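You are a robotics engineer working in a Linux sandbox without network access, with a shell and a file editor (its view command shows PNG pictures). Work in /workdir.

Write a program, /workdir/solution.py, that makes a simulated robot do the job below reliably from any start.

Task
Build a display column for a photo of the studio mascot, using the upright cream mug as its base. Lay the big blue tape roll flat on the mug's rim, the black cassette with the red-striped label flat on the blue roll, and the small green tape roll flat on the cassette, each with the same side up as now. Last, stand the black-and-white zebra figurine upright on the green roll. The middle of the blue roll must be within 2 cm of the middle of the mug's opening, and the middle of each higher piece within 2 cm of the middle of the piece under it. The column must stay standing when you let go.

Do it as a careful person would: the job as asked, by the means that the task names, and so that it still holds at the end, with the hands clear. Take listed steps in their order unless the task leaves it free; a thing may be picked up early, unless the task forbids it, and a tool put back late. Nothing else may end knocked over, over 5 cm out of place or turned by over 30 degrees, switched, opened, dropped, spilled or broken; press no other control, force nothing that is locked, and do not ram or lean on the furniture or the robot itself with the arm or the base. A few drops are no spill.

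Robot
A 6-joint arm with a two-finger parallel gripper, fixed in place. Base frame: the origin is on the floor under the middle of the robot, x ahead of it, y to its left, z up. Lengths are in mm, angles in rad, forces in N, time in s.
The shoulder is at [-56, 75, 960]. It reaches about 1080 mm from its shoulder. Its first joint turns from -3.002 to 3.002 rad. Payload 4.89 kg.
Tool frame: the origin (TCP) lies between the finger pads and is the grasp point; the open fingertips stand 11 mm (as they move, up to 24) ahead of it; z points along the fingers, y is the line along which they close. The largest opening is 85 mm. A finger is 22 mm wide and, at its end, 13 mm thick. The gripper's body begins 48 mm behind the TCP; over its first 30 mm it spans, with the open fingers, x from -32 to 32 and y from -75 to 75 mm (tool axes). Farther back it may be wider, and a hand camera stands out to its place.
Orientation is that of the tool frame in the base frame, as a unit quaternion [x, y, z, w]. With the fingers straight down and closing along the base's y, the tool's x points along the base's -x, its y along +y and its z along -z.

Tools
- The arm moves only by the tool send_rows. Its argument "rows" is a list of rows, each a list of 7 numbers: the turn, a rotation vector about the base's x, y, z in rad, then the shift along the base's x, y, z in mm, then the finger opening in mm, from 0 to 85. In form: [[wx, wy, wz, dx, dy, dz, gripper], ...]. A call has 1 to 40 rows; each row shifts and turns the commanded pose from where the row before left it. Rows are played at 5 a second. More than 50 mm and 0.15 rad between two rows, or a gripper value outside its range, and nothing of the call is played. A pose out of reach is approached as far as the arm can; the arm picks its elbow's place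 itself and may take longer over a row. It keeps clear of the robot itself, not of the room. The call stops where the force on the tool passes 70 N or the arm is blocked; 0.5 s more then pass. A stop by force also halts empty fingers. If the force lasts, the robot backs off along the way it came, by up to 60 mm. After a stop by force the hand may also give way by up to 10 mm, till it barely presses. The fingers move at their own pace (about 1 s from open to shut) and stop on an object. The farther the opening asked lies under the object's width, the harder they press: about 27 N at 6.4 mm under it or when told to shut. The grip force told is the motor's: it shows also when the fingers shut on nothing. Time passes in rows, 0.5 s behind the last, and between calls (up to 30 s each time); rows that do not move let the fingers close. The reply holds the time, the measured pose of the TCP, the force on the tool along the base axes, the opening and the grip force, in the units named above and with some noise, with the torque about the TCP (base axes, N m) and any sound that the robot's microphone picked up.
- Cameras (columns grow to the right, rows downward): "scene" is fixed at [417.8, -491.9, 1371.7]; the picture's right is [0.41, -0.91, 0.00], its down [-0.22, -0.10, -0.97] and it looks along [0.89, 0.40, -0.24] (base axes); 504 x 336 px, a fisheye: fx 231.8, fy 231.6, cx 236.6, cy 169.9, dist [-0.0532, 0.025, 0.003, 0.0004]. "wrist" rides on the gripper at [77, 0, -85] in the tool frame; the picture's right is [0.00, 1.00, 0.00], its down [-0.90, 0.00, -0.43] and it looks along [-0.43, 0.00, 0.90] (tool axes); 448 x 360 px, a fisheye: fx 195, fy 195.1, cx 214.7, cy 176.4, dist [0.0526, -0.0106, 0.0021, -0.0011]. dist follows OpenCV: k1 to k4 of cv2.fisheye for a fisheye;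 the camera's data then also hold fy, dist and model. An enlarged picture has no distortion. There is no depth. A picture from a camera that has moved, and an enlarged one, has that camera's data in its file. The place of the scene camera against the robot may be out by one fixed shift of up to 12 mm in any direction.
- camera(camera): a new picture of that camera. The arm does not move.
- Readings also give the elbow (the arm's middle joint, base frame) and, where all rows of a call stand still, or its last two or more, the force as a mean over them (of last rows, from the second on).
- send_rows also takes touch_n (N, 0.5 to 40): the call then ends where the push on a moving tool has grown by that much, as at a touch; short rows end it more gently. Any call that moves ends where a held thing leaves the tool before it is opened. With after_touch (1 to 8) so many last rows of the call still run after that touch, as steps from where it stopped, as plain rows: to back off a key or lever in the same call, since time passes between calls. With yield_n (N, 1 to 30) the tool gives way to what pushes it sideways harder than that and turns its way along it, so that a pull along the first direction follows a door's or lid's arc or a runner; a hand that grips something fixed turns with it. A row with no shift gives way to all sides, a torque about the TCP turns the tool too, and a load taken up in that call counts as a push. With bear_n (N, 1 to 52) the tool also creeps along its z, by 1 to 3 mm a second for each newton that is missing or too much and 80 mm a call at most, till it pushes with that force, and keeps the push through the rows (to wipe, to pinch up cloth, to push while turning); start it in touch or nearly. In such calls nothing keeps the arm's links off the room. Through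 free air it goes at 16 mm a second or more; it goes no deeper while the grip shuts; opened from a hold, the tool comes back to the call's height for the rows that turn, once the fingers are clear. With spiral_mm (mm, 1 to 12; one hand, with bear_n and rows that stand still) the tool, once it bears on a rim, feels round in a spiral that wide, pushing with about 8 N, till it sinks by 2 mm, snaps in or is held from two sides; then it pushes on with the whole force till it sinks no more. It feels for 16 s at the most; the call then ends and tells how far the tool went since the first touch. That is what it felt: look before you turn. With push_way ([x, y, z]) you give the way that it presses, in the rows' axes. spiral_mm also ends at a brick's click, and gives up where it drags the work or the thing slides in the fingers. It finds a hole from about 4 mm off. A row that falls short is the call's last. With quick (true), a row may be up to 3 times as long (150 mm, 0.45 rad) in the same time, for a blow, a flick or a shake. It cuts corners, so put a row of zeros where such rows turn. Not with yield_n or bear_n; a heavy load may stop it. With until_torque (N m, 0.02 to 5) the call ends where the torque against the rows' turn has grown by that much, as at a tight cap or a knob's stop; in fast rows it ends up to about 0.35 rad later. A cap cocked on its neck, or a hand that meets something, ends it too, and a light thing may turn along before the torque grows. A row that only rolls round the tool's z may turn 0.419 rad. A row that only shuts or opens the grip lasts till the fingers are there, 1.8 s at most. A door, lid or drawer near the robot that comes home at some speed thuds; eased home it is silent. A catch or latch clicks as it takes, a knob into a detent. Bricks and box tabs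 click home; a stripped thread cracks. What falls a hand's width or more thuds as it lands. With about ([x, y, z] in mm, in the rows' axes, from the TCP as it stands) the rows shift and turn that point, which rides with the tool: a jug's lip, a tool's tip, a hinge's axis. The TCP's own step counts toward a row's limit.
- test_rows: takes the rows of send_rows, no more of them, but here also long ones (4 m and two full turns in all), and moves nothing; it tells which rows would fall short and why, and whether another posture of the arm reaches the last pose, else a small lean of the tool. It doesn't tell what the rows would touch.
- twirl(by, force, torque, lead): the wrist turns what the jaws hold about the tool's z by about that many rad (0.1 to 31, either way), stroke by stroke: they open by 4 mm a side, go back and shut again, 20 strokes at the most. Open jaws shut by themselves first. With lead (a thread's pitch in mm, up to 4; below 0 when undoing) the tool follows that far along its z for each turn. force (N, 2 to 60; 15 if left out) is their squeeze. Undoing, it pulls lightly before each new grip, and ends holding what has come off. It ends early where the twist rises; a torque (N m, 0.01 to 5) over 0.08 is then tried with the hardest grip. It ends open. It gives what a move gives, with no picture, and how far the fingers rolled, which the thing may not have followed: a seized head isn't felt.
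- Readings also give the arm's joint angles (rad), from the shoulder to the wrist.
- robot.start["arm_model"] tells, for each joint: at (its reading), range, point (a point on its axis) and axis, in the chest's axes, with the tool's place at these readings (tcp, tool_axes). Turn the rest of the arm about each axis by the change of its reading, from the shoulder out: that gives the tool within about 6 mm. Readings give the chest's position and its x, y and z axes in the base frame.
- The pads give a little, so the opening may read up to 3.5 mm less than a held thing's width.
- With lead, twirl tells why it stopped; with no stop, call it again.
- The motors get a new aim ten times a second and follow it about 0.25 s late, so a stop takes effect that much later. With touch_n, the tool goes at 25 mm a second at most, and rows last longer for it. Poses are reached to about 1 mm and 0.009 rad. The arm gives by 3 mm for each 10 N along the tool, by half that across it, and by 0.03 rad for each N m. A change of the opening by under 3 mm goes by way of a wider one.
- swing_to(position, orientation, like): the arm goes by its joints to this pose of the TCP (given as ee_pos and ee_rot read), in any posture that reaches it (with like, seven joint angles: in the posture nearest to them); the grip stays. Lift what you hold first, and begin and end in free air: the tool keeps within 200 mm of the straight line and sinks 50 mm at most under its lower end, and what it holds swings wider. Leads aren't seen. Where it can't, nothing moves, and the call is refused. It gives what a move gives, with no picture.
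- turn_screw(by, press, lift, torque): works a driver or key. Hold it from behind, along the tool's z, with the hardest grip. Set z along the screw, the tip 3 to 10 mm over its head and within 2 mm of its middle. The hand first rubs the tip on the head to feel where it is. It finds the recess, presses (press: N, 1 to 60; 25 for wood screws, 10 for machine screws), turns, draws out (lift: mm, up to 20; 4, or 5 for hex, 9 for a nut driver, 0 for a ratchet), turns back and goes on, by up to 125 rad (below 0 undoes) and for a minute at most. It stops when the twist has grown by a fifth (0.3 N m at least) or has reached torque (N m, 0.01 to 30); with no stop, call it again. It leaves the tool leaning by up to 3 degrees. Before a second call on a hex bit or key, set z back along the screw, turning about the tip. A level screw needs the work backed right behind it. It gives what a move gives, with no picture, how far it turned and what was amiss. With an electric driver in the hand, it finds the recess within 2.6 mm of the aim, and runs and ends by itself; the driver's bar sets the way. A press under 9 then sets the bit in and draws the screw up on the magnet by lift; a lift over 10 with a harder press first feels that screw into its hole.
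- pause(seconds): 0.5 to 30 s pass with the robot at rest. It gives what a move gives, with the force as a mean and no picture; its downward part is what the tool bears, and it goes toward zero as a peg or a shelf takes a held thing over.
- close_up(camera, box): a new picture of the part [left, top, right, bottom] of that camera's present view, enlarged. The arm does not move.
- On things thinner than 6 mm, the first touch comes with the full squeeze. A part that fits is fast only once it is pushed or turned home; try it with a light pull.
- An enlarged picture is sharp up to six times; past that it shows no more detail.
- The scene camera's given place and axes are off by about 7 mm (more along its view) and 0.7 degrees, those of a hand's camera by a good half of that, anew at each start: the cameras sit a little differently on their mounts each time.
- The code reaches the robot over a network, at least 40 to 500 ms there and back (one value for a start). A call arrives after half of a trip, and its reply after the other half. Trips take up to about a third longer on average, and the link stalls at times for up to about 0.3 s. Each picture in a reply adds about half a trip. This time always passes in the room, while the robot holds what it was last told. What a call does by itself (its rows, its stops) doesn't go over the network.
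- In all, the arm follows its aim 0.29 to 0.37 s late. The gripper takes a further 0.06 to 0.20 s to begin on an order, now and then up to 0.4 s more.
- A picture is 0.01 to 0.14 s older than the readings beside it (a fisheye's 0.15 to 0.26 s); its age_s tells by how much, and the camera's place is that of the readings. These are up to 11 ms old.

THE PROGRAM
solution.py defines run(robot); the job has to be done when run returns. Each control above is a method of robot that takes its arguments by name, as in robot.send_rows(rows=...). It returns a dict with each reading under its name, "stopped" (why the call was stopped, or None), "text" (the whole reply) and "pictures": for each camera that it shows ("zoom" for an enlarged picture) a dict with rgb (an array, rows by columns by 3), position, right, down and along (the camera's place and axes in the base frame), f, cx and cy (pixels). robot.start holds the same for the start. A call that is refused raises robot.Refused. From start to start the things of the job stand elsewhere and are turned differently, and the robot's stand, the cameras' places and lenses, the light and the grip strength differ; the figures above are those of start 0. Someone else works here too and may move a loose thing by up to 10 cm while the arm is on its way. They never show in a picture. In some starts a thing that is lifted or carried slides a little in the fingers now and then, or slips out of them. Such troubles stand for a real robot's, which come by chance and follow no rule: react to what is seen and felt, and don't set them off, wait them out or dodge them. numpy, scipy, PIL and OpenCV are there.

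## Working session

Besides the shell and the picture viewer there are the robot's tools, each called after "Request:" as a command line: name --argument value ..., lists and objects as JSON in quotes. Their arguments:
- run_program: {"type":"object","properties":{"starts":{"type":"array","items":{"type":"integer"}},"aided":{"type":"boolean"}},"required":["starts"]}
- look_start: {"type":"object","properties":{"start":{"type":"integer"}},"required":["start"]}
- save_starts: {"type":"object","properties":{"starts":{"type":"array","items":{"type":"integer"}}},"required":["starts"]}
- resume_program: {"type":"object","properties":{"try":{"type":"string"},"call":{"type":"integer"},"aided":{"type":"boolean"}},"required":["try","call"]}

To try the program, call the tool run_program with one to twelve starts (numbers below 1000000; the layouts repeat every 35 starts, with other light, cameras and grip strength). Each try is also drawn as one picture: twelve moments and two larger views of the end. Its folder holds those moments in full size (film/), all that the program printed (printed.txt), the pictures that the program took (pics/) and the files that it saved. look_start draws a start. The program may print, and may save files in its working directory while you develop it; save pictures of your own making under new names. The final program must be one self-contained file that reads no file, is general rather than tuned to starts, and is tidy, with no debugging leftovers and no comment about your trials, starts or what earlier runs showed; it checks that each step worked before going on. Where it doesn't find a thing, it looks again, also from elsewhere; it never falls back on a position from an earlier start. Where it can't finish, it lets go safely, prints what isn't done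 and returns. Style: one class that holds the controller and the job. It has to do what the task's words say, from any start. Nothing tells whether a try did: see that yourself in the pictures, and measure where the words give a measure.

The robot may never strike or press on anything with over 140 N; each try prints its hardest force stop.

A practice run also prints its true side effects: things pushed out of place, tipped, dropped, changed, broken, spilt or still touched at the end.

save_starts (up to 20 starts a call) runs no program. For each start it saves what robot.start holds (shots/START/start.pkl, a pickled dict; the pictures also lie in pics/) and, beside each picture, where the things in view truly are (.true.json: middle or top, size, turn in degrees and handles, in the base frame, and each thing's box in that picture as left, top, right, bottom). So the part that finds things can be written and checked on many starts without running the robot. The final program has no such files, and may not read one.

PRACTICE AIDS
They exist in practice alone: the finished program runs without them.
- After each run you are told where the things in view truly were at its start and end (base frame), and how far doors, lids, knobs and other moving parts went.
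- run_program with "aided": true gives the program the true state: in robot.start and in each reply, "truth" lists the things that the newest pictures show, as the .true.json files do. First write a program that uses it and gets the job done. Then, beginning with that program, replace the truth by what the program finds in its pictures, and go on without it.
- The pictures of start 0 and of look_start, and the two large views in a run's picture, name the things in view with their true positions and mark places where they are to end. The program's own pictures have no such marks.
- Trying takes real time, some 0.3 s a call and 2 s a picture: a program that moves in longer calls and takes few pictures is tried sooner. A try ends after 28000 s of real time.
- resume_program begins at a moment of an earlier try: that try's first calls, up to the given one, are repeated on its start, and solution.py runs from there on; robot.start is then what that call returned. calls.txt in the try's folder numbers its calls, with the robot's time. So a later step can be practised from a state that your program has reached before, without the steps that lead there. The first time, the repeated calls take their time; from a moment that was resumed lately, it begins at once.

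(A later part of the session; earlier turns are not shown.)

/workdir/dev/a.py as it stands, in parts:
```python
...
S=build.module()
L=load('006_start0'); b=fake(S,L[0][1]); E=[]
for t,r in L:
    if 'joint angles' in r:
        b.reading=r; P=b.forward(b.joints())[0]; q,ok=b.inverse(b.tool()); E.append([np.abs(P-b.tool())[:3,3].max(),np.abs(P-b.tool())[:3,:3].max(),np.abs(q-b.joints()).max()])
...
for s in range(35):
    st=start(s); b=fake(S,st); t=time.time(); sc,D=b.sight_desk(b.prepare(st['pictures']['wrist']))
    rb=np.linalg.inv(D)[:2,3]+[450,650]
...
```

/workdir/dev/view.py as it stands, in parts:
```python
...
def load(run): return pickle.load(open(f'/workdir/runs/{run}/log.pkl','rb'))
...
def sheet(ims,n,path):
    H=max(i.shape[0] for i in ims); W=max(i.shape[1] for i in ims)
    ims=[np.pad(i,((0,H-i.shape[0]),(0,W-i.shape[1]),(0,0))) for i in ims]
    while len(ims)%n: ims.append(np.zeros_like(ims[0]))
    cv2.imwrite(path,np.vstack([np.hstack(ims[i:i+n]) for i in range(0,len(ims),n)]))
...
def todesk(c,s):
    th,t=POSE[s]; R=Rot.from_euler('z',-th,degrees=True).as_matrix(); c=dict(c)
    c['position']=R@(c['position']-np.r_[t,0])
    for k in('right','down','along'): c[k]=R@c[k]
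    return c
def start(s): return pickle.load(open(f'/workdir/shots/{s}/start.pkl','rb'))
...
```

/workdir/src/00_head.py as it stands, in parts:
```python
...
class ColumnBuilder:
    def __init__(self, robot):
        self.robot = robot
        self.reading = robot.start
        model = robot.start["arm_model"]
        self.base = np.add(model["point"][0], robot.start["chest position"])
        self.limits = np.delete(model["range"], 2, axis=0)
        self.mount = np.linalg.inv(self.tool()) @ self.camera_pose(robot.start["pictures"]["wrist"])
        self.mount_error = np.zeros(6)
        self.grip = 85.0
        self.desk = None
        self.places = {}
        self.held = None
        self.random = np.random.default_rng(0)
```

```bash
cd /workdir/dev && cat > b.py <<'E'
from view import *
ims=[]
for s in range(35):
    st=start(s); im=st['pictures']['wrist']['rgb'][...,::-1].copy(); im=cv2.resize(im,None,fx=0.62,fy=0.62,interpolation=cv2.INTER_AREA); cv2.putText(im,str(s),(2,14),0,0.5,(0,255,0),1); ims.append(im)
sheet(ims,7,'/tmp/w.png')
ims=[]
for s in range(35):
    st=start(s); im=st['pictures']['scene']['rgb'][...,::-1].copy(); im=cv2.resize(im,None,fx=0.55,fy=0.55,interpolation=cv2.INTER_AREA); cv2.putText(im,str(s),(2,14),0,0.5,(0,255,0),1); ims.append(im)
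sheet(ims,7,'/tmp/s.png')
for s in range(35):
    st=start(s); print(s,st['ee_pos'],st['ee_rot'],np.round(st['joint angles'],2),st['chest position'],np.round(st['pictures']['scene']['position']),np.round(st['pictures']['scene']['along'],2))
E
python3 b.py
```

```text
0 [213.9, 483.7, 1072.4] [0.0, 1.0, 0.0, 0.0] [1.   0.01 0.   1.74 1.75 1.57 1.  ] [0.1, -0.1, 960.0] [ 418. -492. 1372.] [ 0.89  0.4  -0.24]
1 [165.4, -407.4, 1094.8] [0.0, 1.0, -0.001, 0.0] [-1.64 -0.22  0.    1.89  1.67  1.57 -1.64] [0.0, 0.1, 960.0] [ 228. -487. 1363.] [ 0.38  0.66 -0.65]
2 [499.3, -184.7, 1085.1] [0.0, 1.0, 0.0, 0.0] [-0.68 -0.07  0.    1.79  1.72  1.57 -0.68] [0.1, -0.1, 960.1] [ 411. -484. 1372.] [ 0.56  0.8  -0.22]
3 [446.7, 159.8, 1278.9] [0.0, 1.0, 0.0, 0.0] [ 0.06 -0.16  0.    1.36  1.2   1.57  0.06] [-0.1, -0.0, 959.9] [  66. -638. 1535.] [ 0.78  0.62 -0.08]
4 [340.8, -329.7, 1299.1] [0.0, 1.0, 0.0, 0.0] [-1.18 -0.11  0.    1.26  1.15  1.57 -1.18] [-0.1, -0.1, 960.1] [ 393. -487. 1523.] [-0.37  0.63 -0.68]
5 [346.2, -300.2, 1212.1] [0.0, 1.0, 0.0, 0.0] [-1.14 -0.22  0.    1.58  1.37  1.57 -1.14] [-0.1, -0.1, 960.0] [ 240.  496. 1375.] [ 0.98 -0.21 -0.06]
6 [148.8, -577.0, 1097.5] [0.0, 1.0, 0.0, 0.0] [-1.65  0.18  0.    1.48  1.67  1.57 -1.65] [0.1, 0.1, 960.0] [ 387.  492. 1363.] [-0.64 -0.38 -0.67]
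7 [474.1, -299.3, 1221.3] [0.0, 1.0, 0.0, 0.0] [-0.89  0.02  0.    1.35  1.37  1.57 -0.89] [0.1, -0.2, 959.8] [ 399. -646. 1517.] [-0.07  0.22 -0.97]
8 [43.8, -465.6, 1103.8] [0.0, 1.0, 0.0, 0.0] [-1.9  -0.1   0.    1.77  1.66  1.57 -1.9 ] [-0.0, 0.2, 960.0] [ 397. -494. 1518.] [-0.14  0.3  -0.94]
9 [210.5, 448.1, 1238.6] [0.0, 1.0, 0.0, 0.0] [ 0.96 -0.06  0.    1.38  1.32  1.57  0.96] [0.1, 0.0, 960.1] [ 412.  641. 1523.] [ 0.6  -0.45 -0.66]
10 [218.3, -321.0, 1310.0] [0.0, 1.0, -0.001, 0.0] [-1.5  -0.28  0.    1.36  1.09  1.57 -1.5 ] [-0.1, -0.0, 960.0] [  63. -648. 1362.] [ 0.66  0.12 -0.74]
11 [505.4, 67.0, 1213.5] [0.0, 1.0, 0.0, 0.0] [-0.15 -0.13  0.    1.51  1.38  1.57 -0.15] [0.1, -0.1, 960.1] [ 394. -492. 1519.] [-0.3   0.41 -0.86]
12 [428.0, -178.1, 1088.7] [0.0, 1.0, -0.001, 0.0] [-0.78 -0.25  0.    1.92  1.68  1.57 -0.78] [-0.1, 0.0, 960.1] [ 233.  488. 1366.] [ 0.63 -0.59 -0.51]
13 [437.0, -389.3, 1086.0] [0.0, 1.0, 0.0, 0.0] [-1.05  0.09  0.    1.62  1.71  1.57 -1.05] [-0.2, -0.1, 959.9] [  52. -641. 1359.] [ 0.13  0.46 -0.88]
14 [382.5, -64.8, 1299.3] [0.0, 1.0, 0.0, 0.0] [-0.62 -0.35  0.    1.44  1.09  1.57 -0.62] [0.1, -0.1, 960.1] [ 396. -632. 1529.] [-0.19  0.91 -0.37]
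15 [441.2, -244.4, 1251.4] [0.0, 1.0, 0.0, 0.0] [-0.87 -0.1   0.    1.39  1.28  1.57 -0.87] [-0.2, -0.2, 960.0] [ 227.  644. 1519.] [ 0.35 -0.29 -0.89]
16 [321.0, -217.9, 1302.7] [0.0, 1.0, 0.0, 0.0] [-1.1  -0.32  0.    1.41  1.09  1.57 -1.1 ] [0.1, -0.1, 959.9] [ 394.  637. 1522.] [-0.27 -0.65 -0.71]
17 [88.1, -553.8, 1086.7] [0.0, 1.0, -0.001, 0.0] [-1.76  0.12  0.    1.59  1.71  1.57 -1.76] [-0.1, -0.2, 959.8] [  63. -658. 1523.] [ 0.66 -0.37 -0.66]
18 [312.4, -365.7, 1247.8] [0.0, 1.0, 0.0, 0.0] [-1.27 -0.13  0.    1.42  1.29  1.57 -1.27] [0.1, 0.1, 960.1] [ 237. -640. 1533.] [ 0.86  0.48 -0.19]
19 [502.5, -294.2, 1046.4] [0.0, 1.0, 0.0, 0.0] [-0.84  0.08  0.    1.74  1.82  1.57 -0.84] [0.1, -0.1, 959.9] [ 227.  489. 1361.] [ 0.37 -0.53 -0.76]
20 [387.2, 29.5, 1309.7] [0.0, 1.0, -0.001, 0.001] [-0.33 -0.34  0.    1.4   1.06  1.57 -0.33] [-0.1, 0.0, 959.9] [ 225.  481. 1372.] [ 0.26 -0.94 -0.21]
21 [603.8, -21.1, 1134.7] [0.0, 1.0, 0.0, 0.0] [-0.29  0.08  0.    1.5   1.59  1.57 -0.29] [-0.0, -0.0, 960.0] [  64. -653. 1362.] [ 0.69 -0.16 -0.7 ]
22 [117.3, -419.5, 1142.3] [0.0, 1.0, 0.0, 0.0] [-1.76 -0.22  0.    1.76  1.55  1.57 -1.76] [-0.1, -0.1, 960.1] [  51. -641. 1358.] [ 0.03  0.43 -0.9 ]
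23 [581.0, 184.4, 1046.4] [0.0, 1.0, 0.0, 0.0] [0.1  0.13 0.   1.68 1.81 1.57 0.1 ] [-0.1, 0.1, 960.1] [ 229. -482. 1377.] [0.45 0.89 0.01]
24 [536.9, 64.2, 1210.9] [0.0, 1.0, 0.0, 0.0] [-0.15 -0.06  0.    1.45  1.4   1.57 -0.15] [-0.1, -0.0, 960.0] [ 214.  636. 1523.] [-0.3  -0.69 -0.66]
25 [207.8, -600.5, 1038.8] [0.0, 1.0, 0.0, 0.0] [-1.55  0.29  0.    1.5   1.79  1.57 -1.55] [-0.1, 0.0, 960.1] [ 393.  482. 1382.] [-0.35 -0.9   0.25]
26 [341.1, -329.1, 1301.1] [0.0, 1.0, 0.0, 0.0] [-1.18 -0.11  0.    1.26  1.15  1.57 -1.18] [0.0, 0.1, 960.0] [ 408. -503. 1518.] [ 0.38 -0.15 -0.91]
27 [582.7, 156.5, 1145.4] [0.0, 1.0, 0.0, 0.0] [0.04 0.09 0.   1.48 1.56 1.57 0.04] [-0.2, -0.2, 959.9] [  45. -633. 1526.] [-0.26  0.83 -0.5 ]
28 [476.5, 113.3, 1215.4] [0.0, 1.0, 0.001, 0.001] [-0.05 -0.18  0.    1.54  1.37  1.57 -0.05] [-0.0, 0.0, 960.1] [  62. -650. 1520.] [ 0.61  0.01 -0.8 ]
29 [512.5, -36.9, 1135.0] [0.0, 1.0, 0.0, 0.0] [-0.38 -0.14  0.    1.72  1.58  1.57 -0.38] [-0.2, 0.0, 960.0] [  64. -649. 1522.] [ 0.68  0.05 -0.73]
30 [556.4, -68.7, 1087.0] [0.0, 1.0, 0.0, 0.0] [-0.41 -0.01  0.    1.73  1.71  1.57 -0.41] [-0.0, -0.0, 959.7] [ 227.  493. 1519.] [ 0.34 -0.33 -0.88]
31 [379.7, -81.4, 1291.1] [-0.001, 1.0, -0.001, 0.001] [-0.67 -0.36  0.    1.47  1.11  1.57 -0.67] [-0.0, 0.1, 960.0] [ 411. -635. 1530.] [ 0.56  0.76 -0.32]
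32 [223.7, 418.2, 1215.1] [0.0, 1.0, 0.0, 0.0] [ 0.9  -0.13  0.    1.51  1.38  1.57  0.9 ] [-0.0, 0.1, 960.1] [ 228. -483. 1368.] [ 0.39  0.82 -0.42]
33 [471.3, 1.4, 1236.8] [-0.001, 1.0, 0.0, 0.0] [-0.33 -0.21  0.    1.52  1.31  1.57 -0.33] [0.0, -0.0, 959.9] [ 222.  480. 1374.] [ 0.13 -0.99 -0.11]
34 [406.2, 321.8, 1215.2] [0.0, 1.0, 0.0, 0.0] [ 0.46 -0.08  0.    1.46  1.38  1.57  0.46] [0.1, 0.1, 959.9] [ 225.  503. 1357.] [ 0.26  0.17 -0.95]
```

View /tmp/w.png

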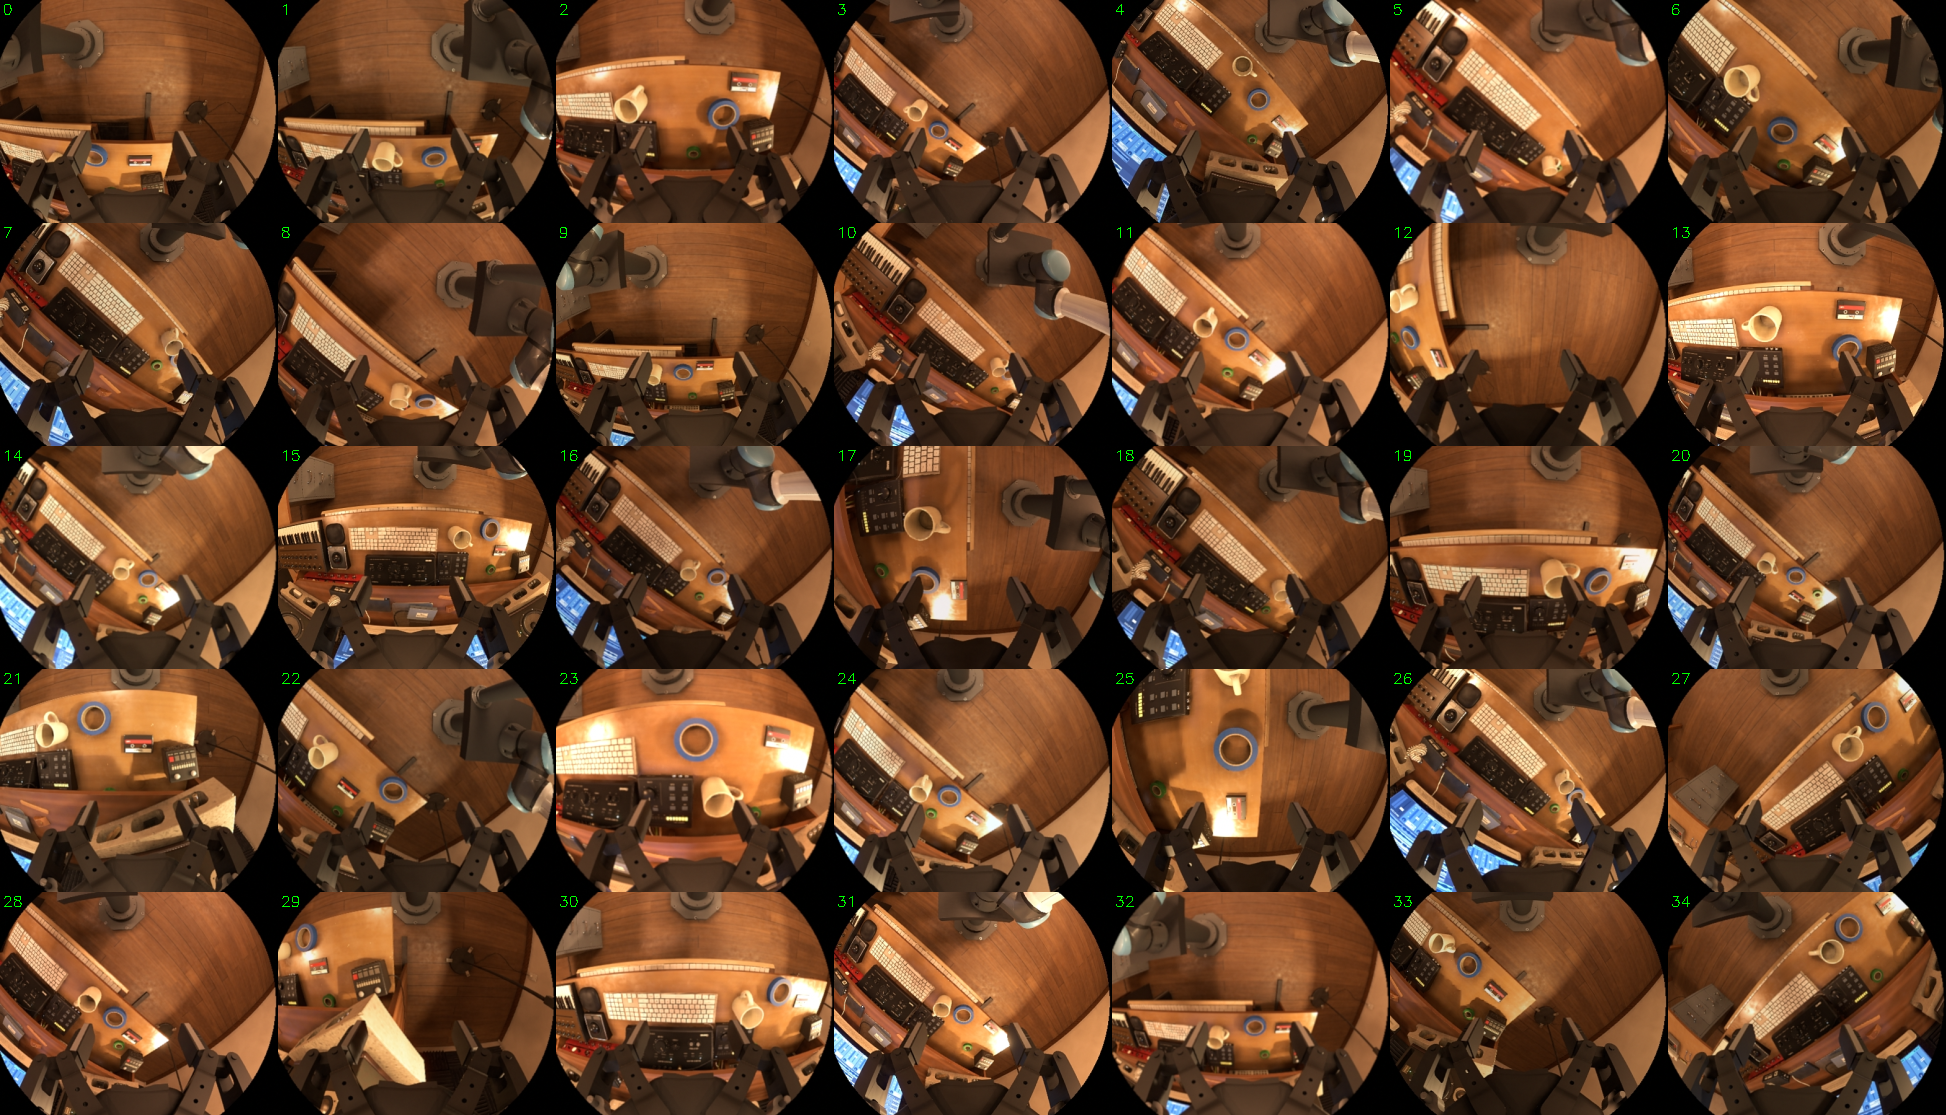

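View /tmp/s.png

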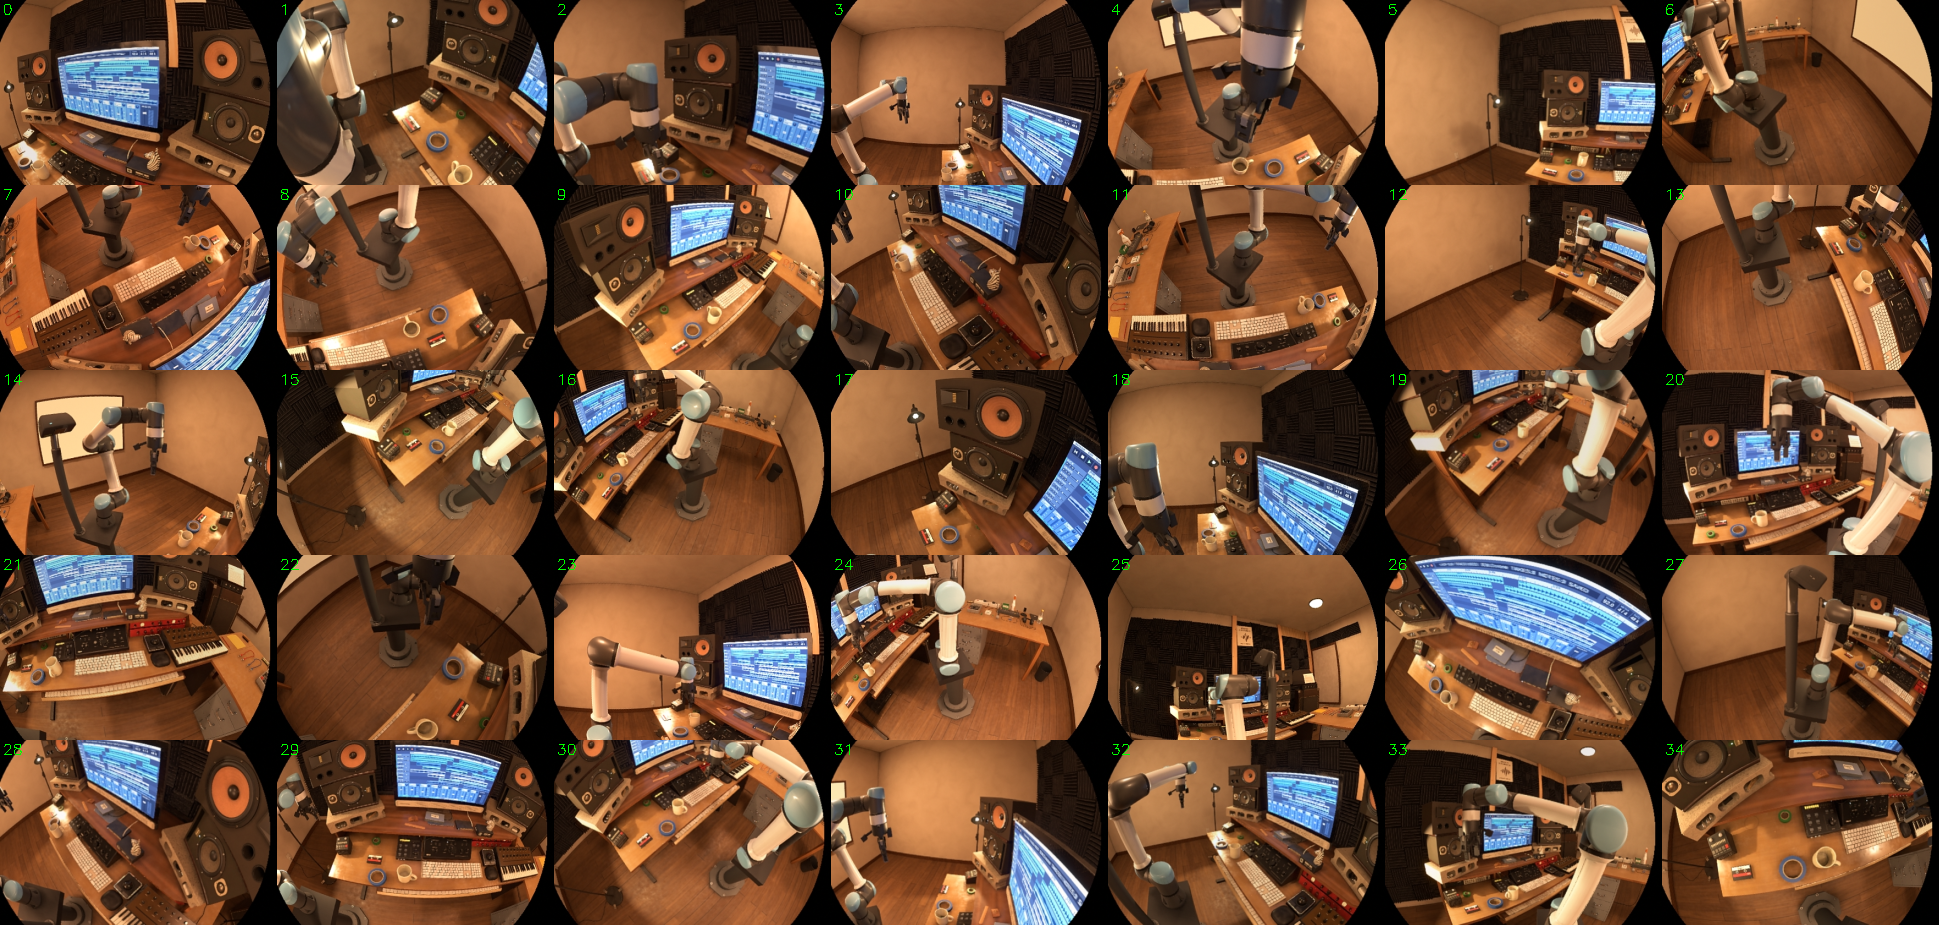

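```bash
cd /workdir && cat > /tmp/z.py <<'E'
import json,pickle,numpy as np
pose=pickle.load(open('pose.pkl','rb'))
def R(a): a=np.radians(a); return np.array([[np.cos(a),-np.sin(a)],[np.sin(a),np.cos(a)]])
for s in range(35):
    T={}
    for c in('scene','wrist'):
        for t in json.load(open(f'shots/{s}/pics/000_{c}.true.json'))['things']: T.setdefault(t['name'],t)
    z=T.get('zebra figurine')
    if z:
        p=np.array(z['centre'][:2]); print(s,z['centre'],z['yaw'],'dist',round(np.hypot(*(p-[60,0]))), np.round(R(-pose[s][0])@(p-pose[s][1])) if s in pose else '', z['yaw']-pose[s][0] if s in pose else '')
    else: print(s,'-',len(T), list(T)[:12] if s in(1,12) else '')
E
python3 /tmp/z.py; cat shots/1/pics/000_scene.true.json | head -60
```

```text
0 [783.0, -415.0, 1056.0] -112.0 dist 834 [ 783. -415.] -112.0
1 - 4 ['masking tape', 'mug', 'cassette', 'insulating tape']
2 - 16 
3 [402.0, -706.0, 1056.0] -157.0 dist 784 [ 783. -415.] -112.0
4 - 5 
5 [402.0, -706.0, 1056.0] -157.0 dist 784 [ 783. -415.] -112.0
6 [-93.0, -1272.0, 1056.0] -157.0 dist 1281 [ 783. -415.] -112.0
7 [437.0, -741.0, 1056.0] -157.0 dist 831 [ 783. -415.] -112.0
8 [190.0, -1130.0, 1056.0] -157.0 dist 1137 [ 783. -415.] -112.0
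9 [883.0, -315.0, 1056.0] -112.0 dist 881 [ 783. -415.] -112.0
10 [402.0, -706.0, 1056.0] -157.0 dist 784 [ 783. -415.] -112.0
11 [367.0, -671.0, 1056.0] -157.0 dist 738 [ 783. -415.] -112.0
12 - 4 ['masking tape', 'mug', 'cassette', 'insulating tape']
13 - 16 
14 [402.0, -706.0, 1056.0] -157.0 dist 784 [ 783. -415.] -112.0
15 [734.0, -565.0, 1056.0] -112.0 dist 879 [ 783. -415.] -112.0
16 [367.0, -742.0, 1056.0] -157.0 dist 803 [ 783. -415.] -112.0
17 - 16 
18 [437.0, -741.0, 1056.0] -157.0 dist 831 [ 783. -415.] -112.0
19 [884.0, -715.0, 1056.0] -112.0 dist 1091 [ 783. -415.] -112.0
20 [402.0, -706.0, 1056.0] -157.0 dist 784 [ 783. -415.] -112.0
21 [734.0, -865.0, 1056.0] -112.0 dist 1097 [ 783. -415.] -112.0
22 - 6 
23 [783.0, -415.0, 1056.0] -112.0 dist 834 [ 783. -415.] -112.0
24 [473.0, -706.0, 1056.0] -157.0 dist 818 [ 783. -415.] -112.0
25 [-515.0, -884.0, 1056.0] 158.0 dist 1055 [ 783. -415.] 248.0
26 [331.0, -706.0, 1056.0] -157.0 dist 756 [ 783. -415.] -112.0
27 [1130.0, 120.0, 1056.0] -67.0 dist 1077 [ 783. -415.] -112.0
28 [367.0, -671.0, 1056.0] -157.0 dist 738 [ 783. -415.] -112.0
29 [633.0, -1165.0, 1056.0] -112.0 dist 1298 [ 783. -415.] -112.0
30 [884.0, -415.0, 1056.0] -112.0 dist 923 [ 783. -415.] -112.0
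31 [367.0, -742.0, 1056.0] -157.0 dist 803 [ 783. -415.] -112.0
32 [784.0, -265.0, 1056.0] -112.0 dist 771 [ 783. -415.] -112.0
33 [119.0, -918.0, 1056.0] -157.0 dist 920 [ 783. -415.] -112.0
34 [918.0, 190.0, 1056.0] -67.0 dist 879 [ 783. -415.] -112.0
{"time_s": 0.0, "things": [{"name": "masking tape", "centre": [502.0, -306.0, 812.0], "size": [112.0, 112.0, 25.0], "yaw": -83.0, "tilt": 0, "foot_top_z": [800.0, 825.0], "box": [270, 237, 315, 279]}, {"name": "mug", "centre": [459.0, -498.0, 847.0], "size": [116.0, 78.0, 95.0], "yaw": 73.0, "tilt": 0, "foot_top_z": [800.0, 895.0], "handles": [[475.0, -447.0, 855.0]], "box": [307, 285, 363, 342]}, {"name": "cassette", "centre": [451.0, -137.0, 804.0], "size": [100.0, 64.0, 9.0], "yaw": -90.0, "tilt": 0, "foot_top_z": [800.0, 809.0], "box": [226, 210, 263, 242]}, {"name": "insulating tape", "centre": [742.0, -245.0, 809.0], "size": [62.0, 62.0, 19.0], "yaw": 17.0, "tilt": 0, "foot_top_z": [800.0, 819.0], "box": [325, 199, 344, 218]}]}
```

```bash
cd /workdir/dev && cat > b.py <<'E'
from view import *
L=load('006_start0'); ims=[]
for t,r in L:
    if 'pictures' in r and r['pictures']:
        for k,c in r['pictures'].items():
            if t=='start' : continue
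            im=c['rgb'][...,::-1].copy(); cv2.putText(im,t,(2,14),0,0.5,(0,255,0),1); ims.append(im); print(t,k,np.round(c['position']),round(c['f']),end=' | ')
print(len(ims))
sheet(ims[:16],4,'/tmp/w.png'); sheet(ims[16:],4,'/tmp/s.png')
E
python3 b.py
```

```text
a_f wrist [ 370.  422. 1234.] 195 | a_z zoom [ 370.  422. 1234.] 199 | b_f wrist [ 469.  423. 1218.] 195 | b_z zoom [ 469.  423. 1218.] 199 | c_f wrist [388. 398. 936.] 195 | c_z zoom [388. 398. 936.] 199 | d_f wrist [ 390.  399. 1067.] 195 | d_z zoom [ 390.  399. 1067.] 199 | e_f wrist [ 390.  401. 1321.] 195 | e_z zoom [ 390.  401. 1321.] 199 | f_f wrist [ 386.   97. 1355.] 195 | f_z zoom [ 386.   97. 1355.] 199 | g_f wrist [ 406.  102. 1102.] 195 | g_z zoom [ 406.  102. 1102.] 199 | h_f wrist [ 440. -300. 1388.] 195 | h_z zoom [ 440. -300. 1388.] 199 | i_f wrist [ 439. -298. 1129.] 195 | i_z zoom [ 439. -298. 1129.] 199 | z1_full wrist [ 565. -415. 1169.] 195 | z1 zoom [ 565. -415. 1169.] 708 | z2_full wrist [ 553. -416. 1090.] 195 | z2 zoom [ 553. -416. 1090.] 663 | z3_full wrist [ 653. -207. 1135.] 195 | z3 zoom [ 653. -207. 1135.] 763 | z4_full wrist [ 652. -414. 1284.] 195 | z4 zoom [ 652. -414. 1284.] 802 | j_f wrist [ 652. -414. 1284.] 195 | j_z zoom [ 652. -414. 1284.] 199 | z5_full wrist [ 579. -576. 1131.] 195 | z5 zoom [ 579. -576. 1131.] 776 | 30
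```

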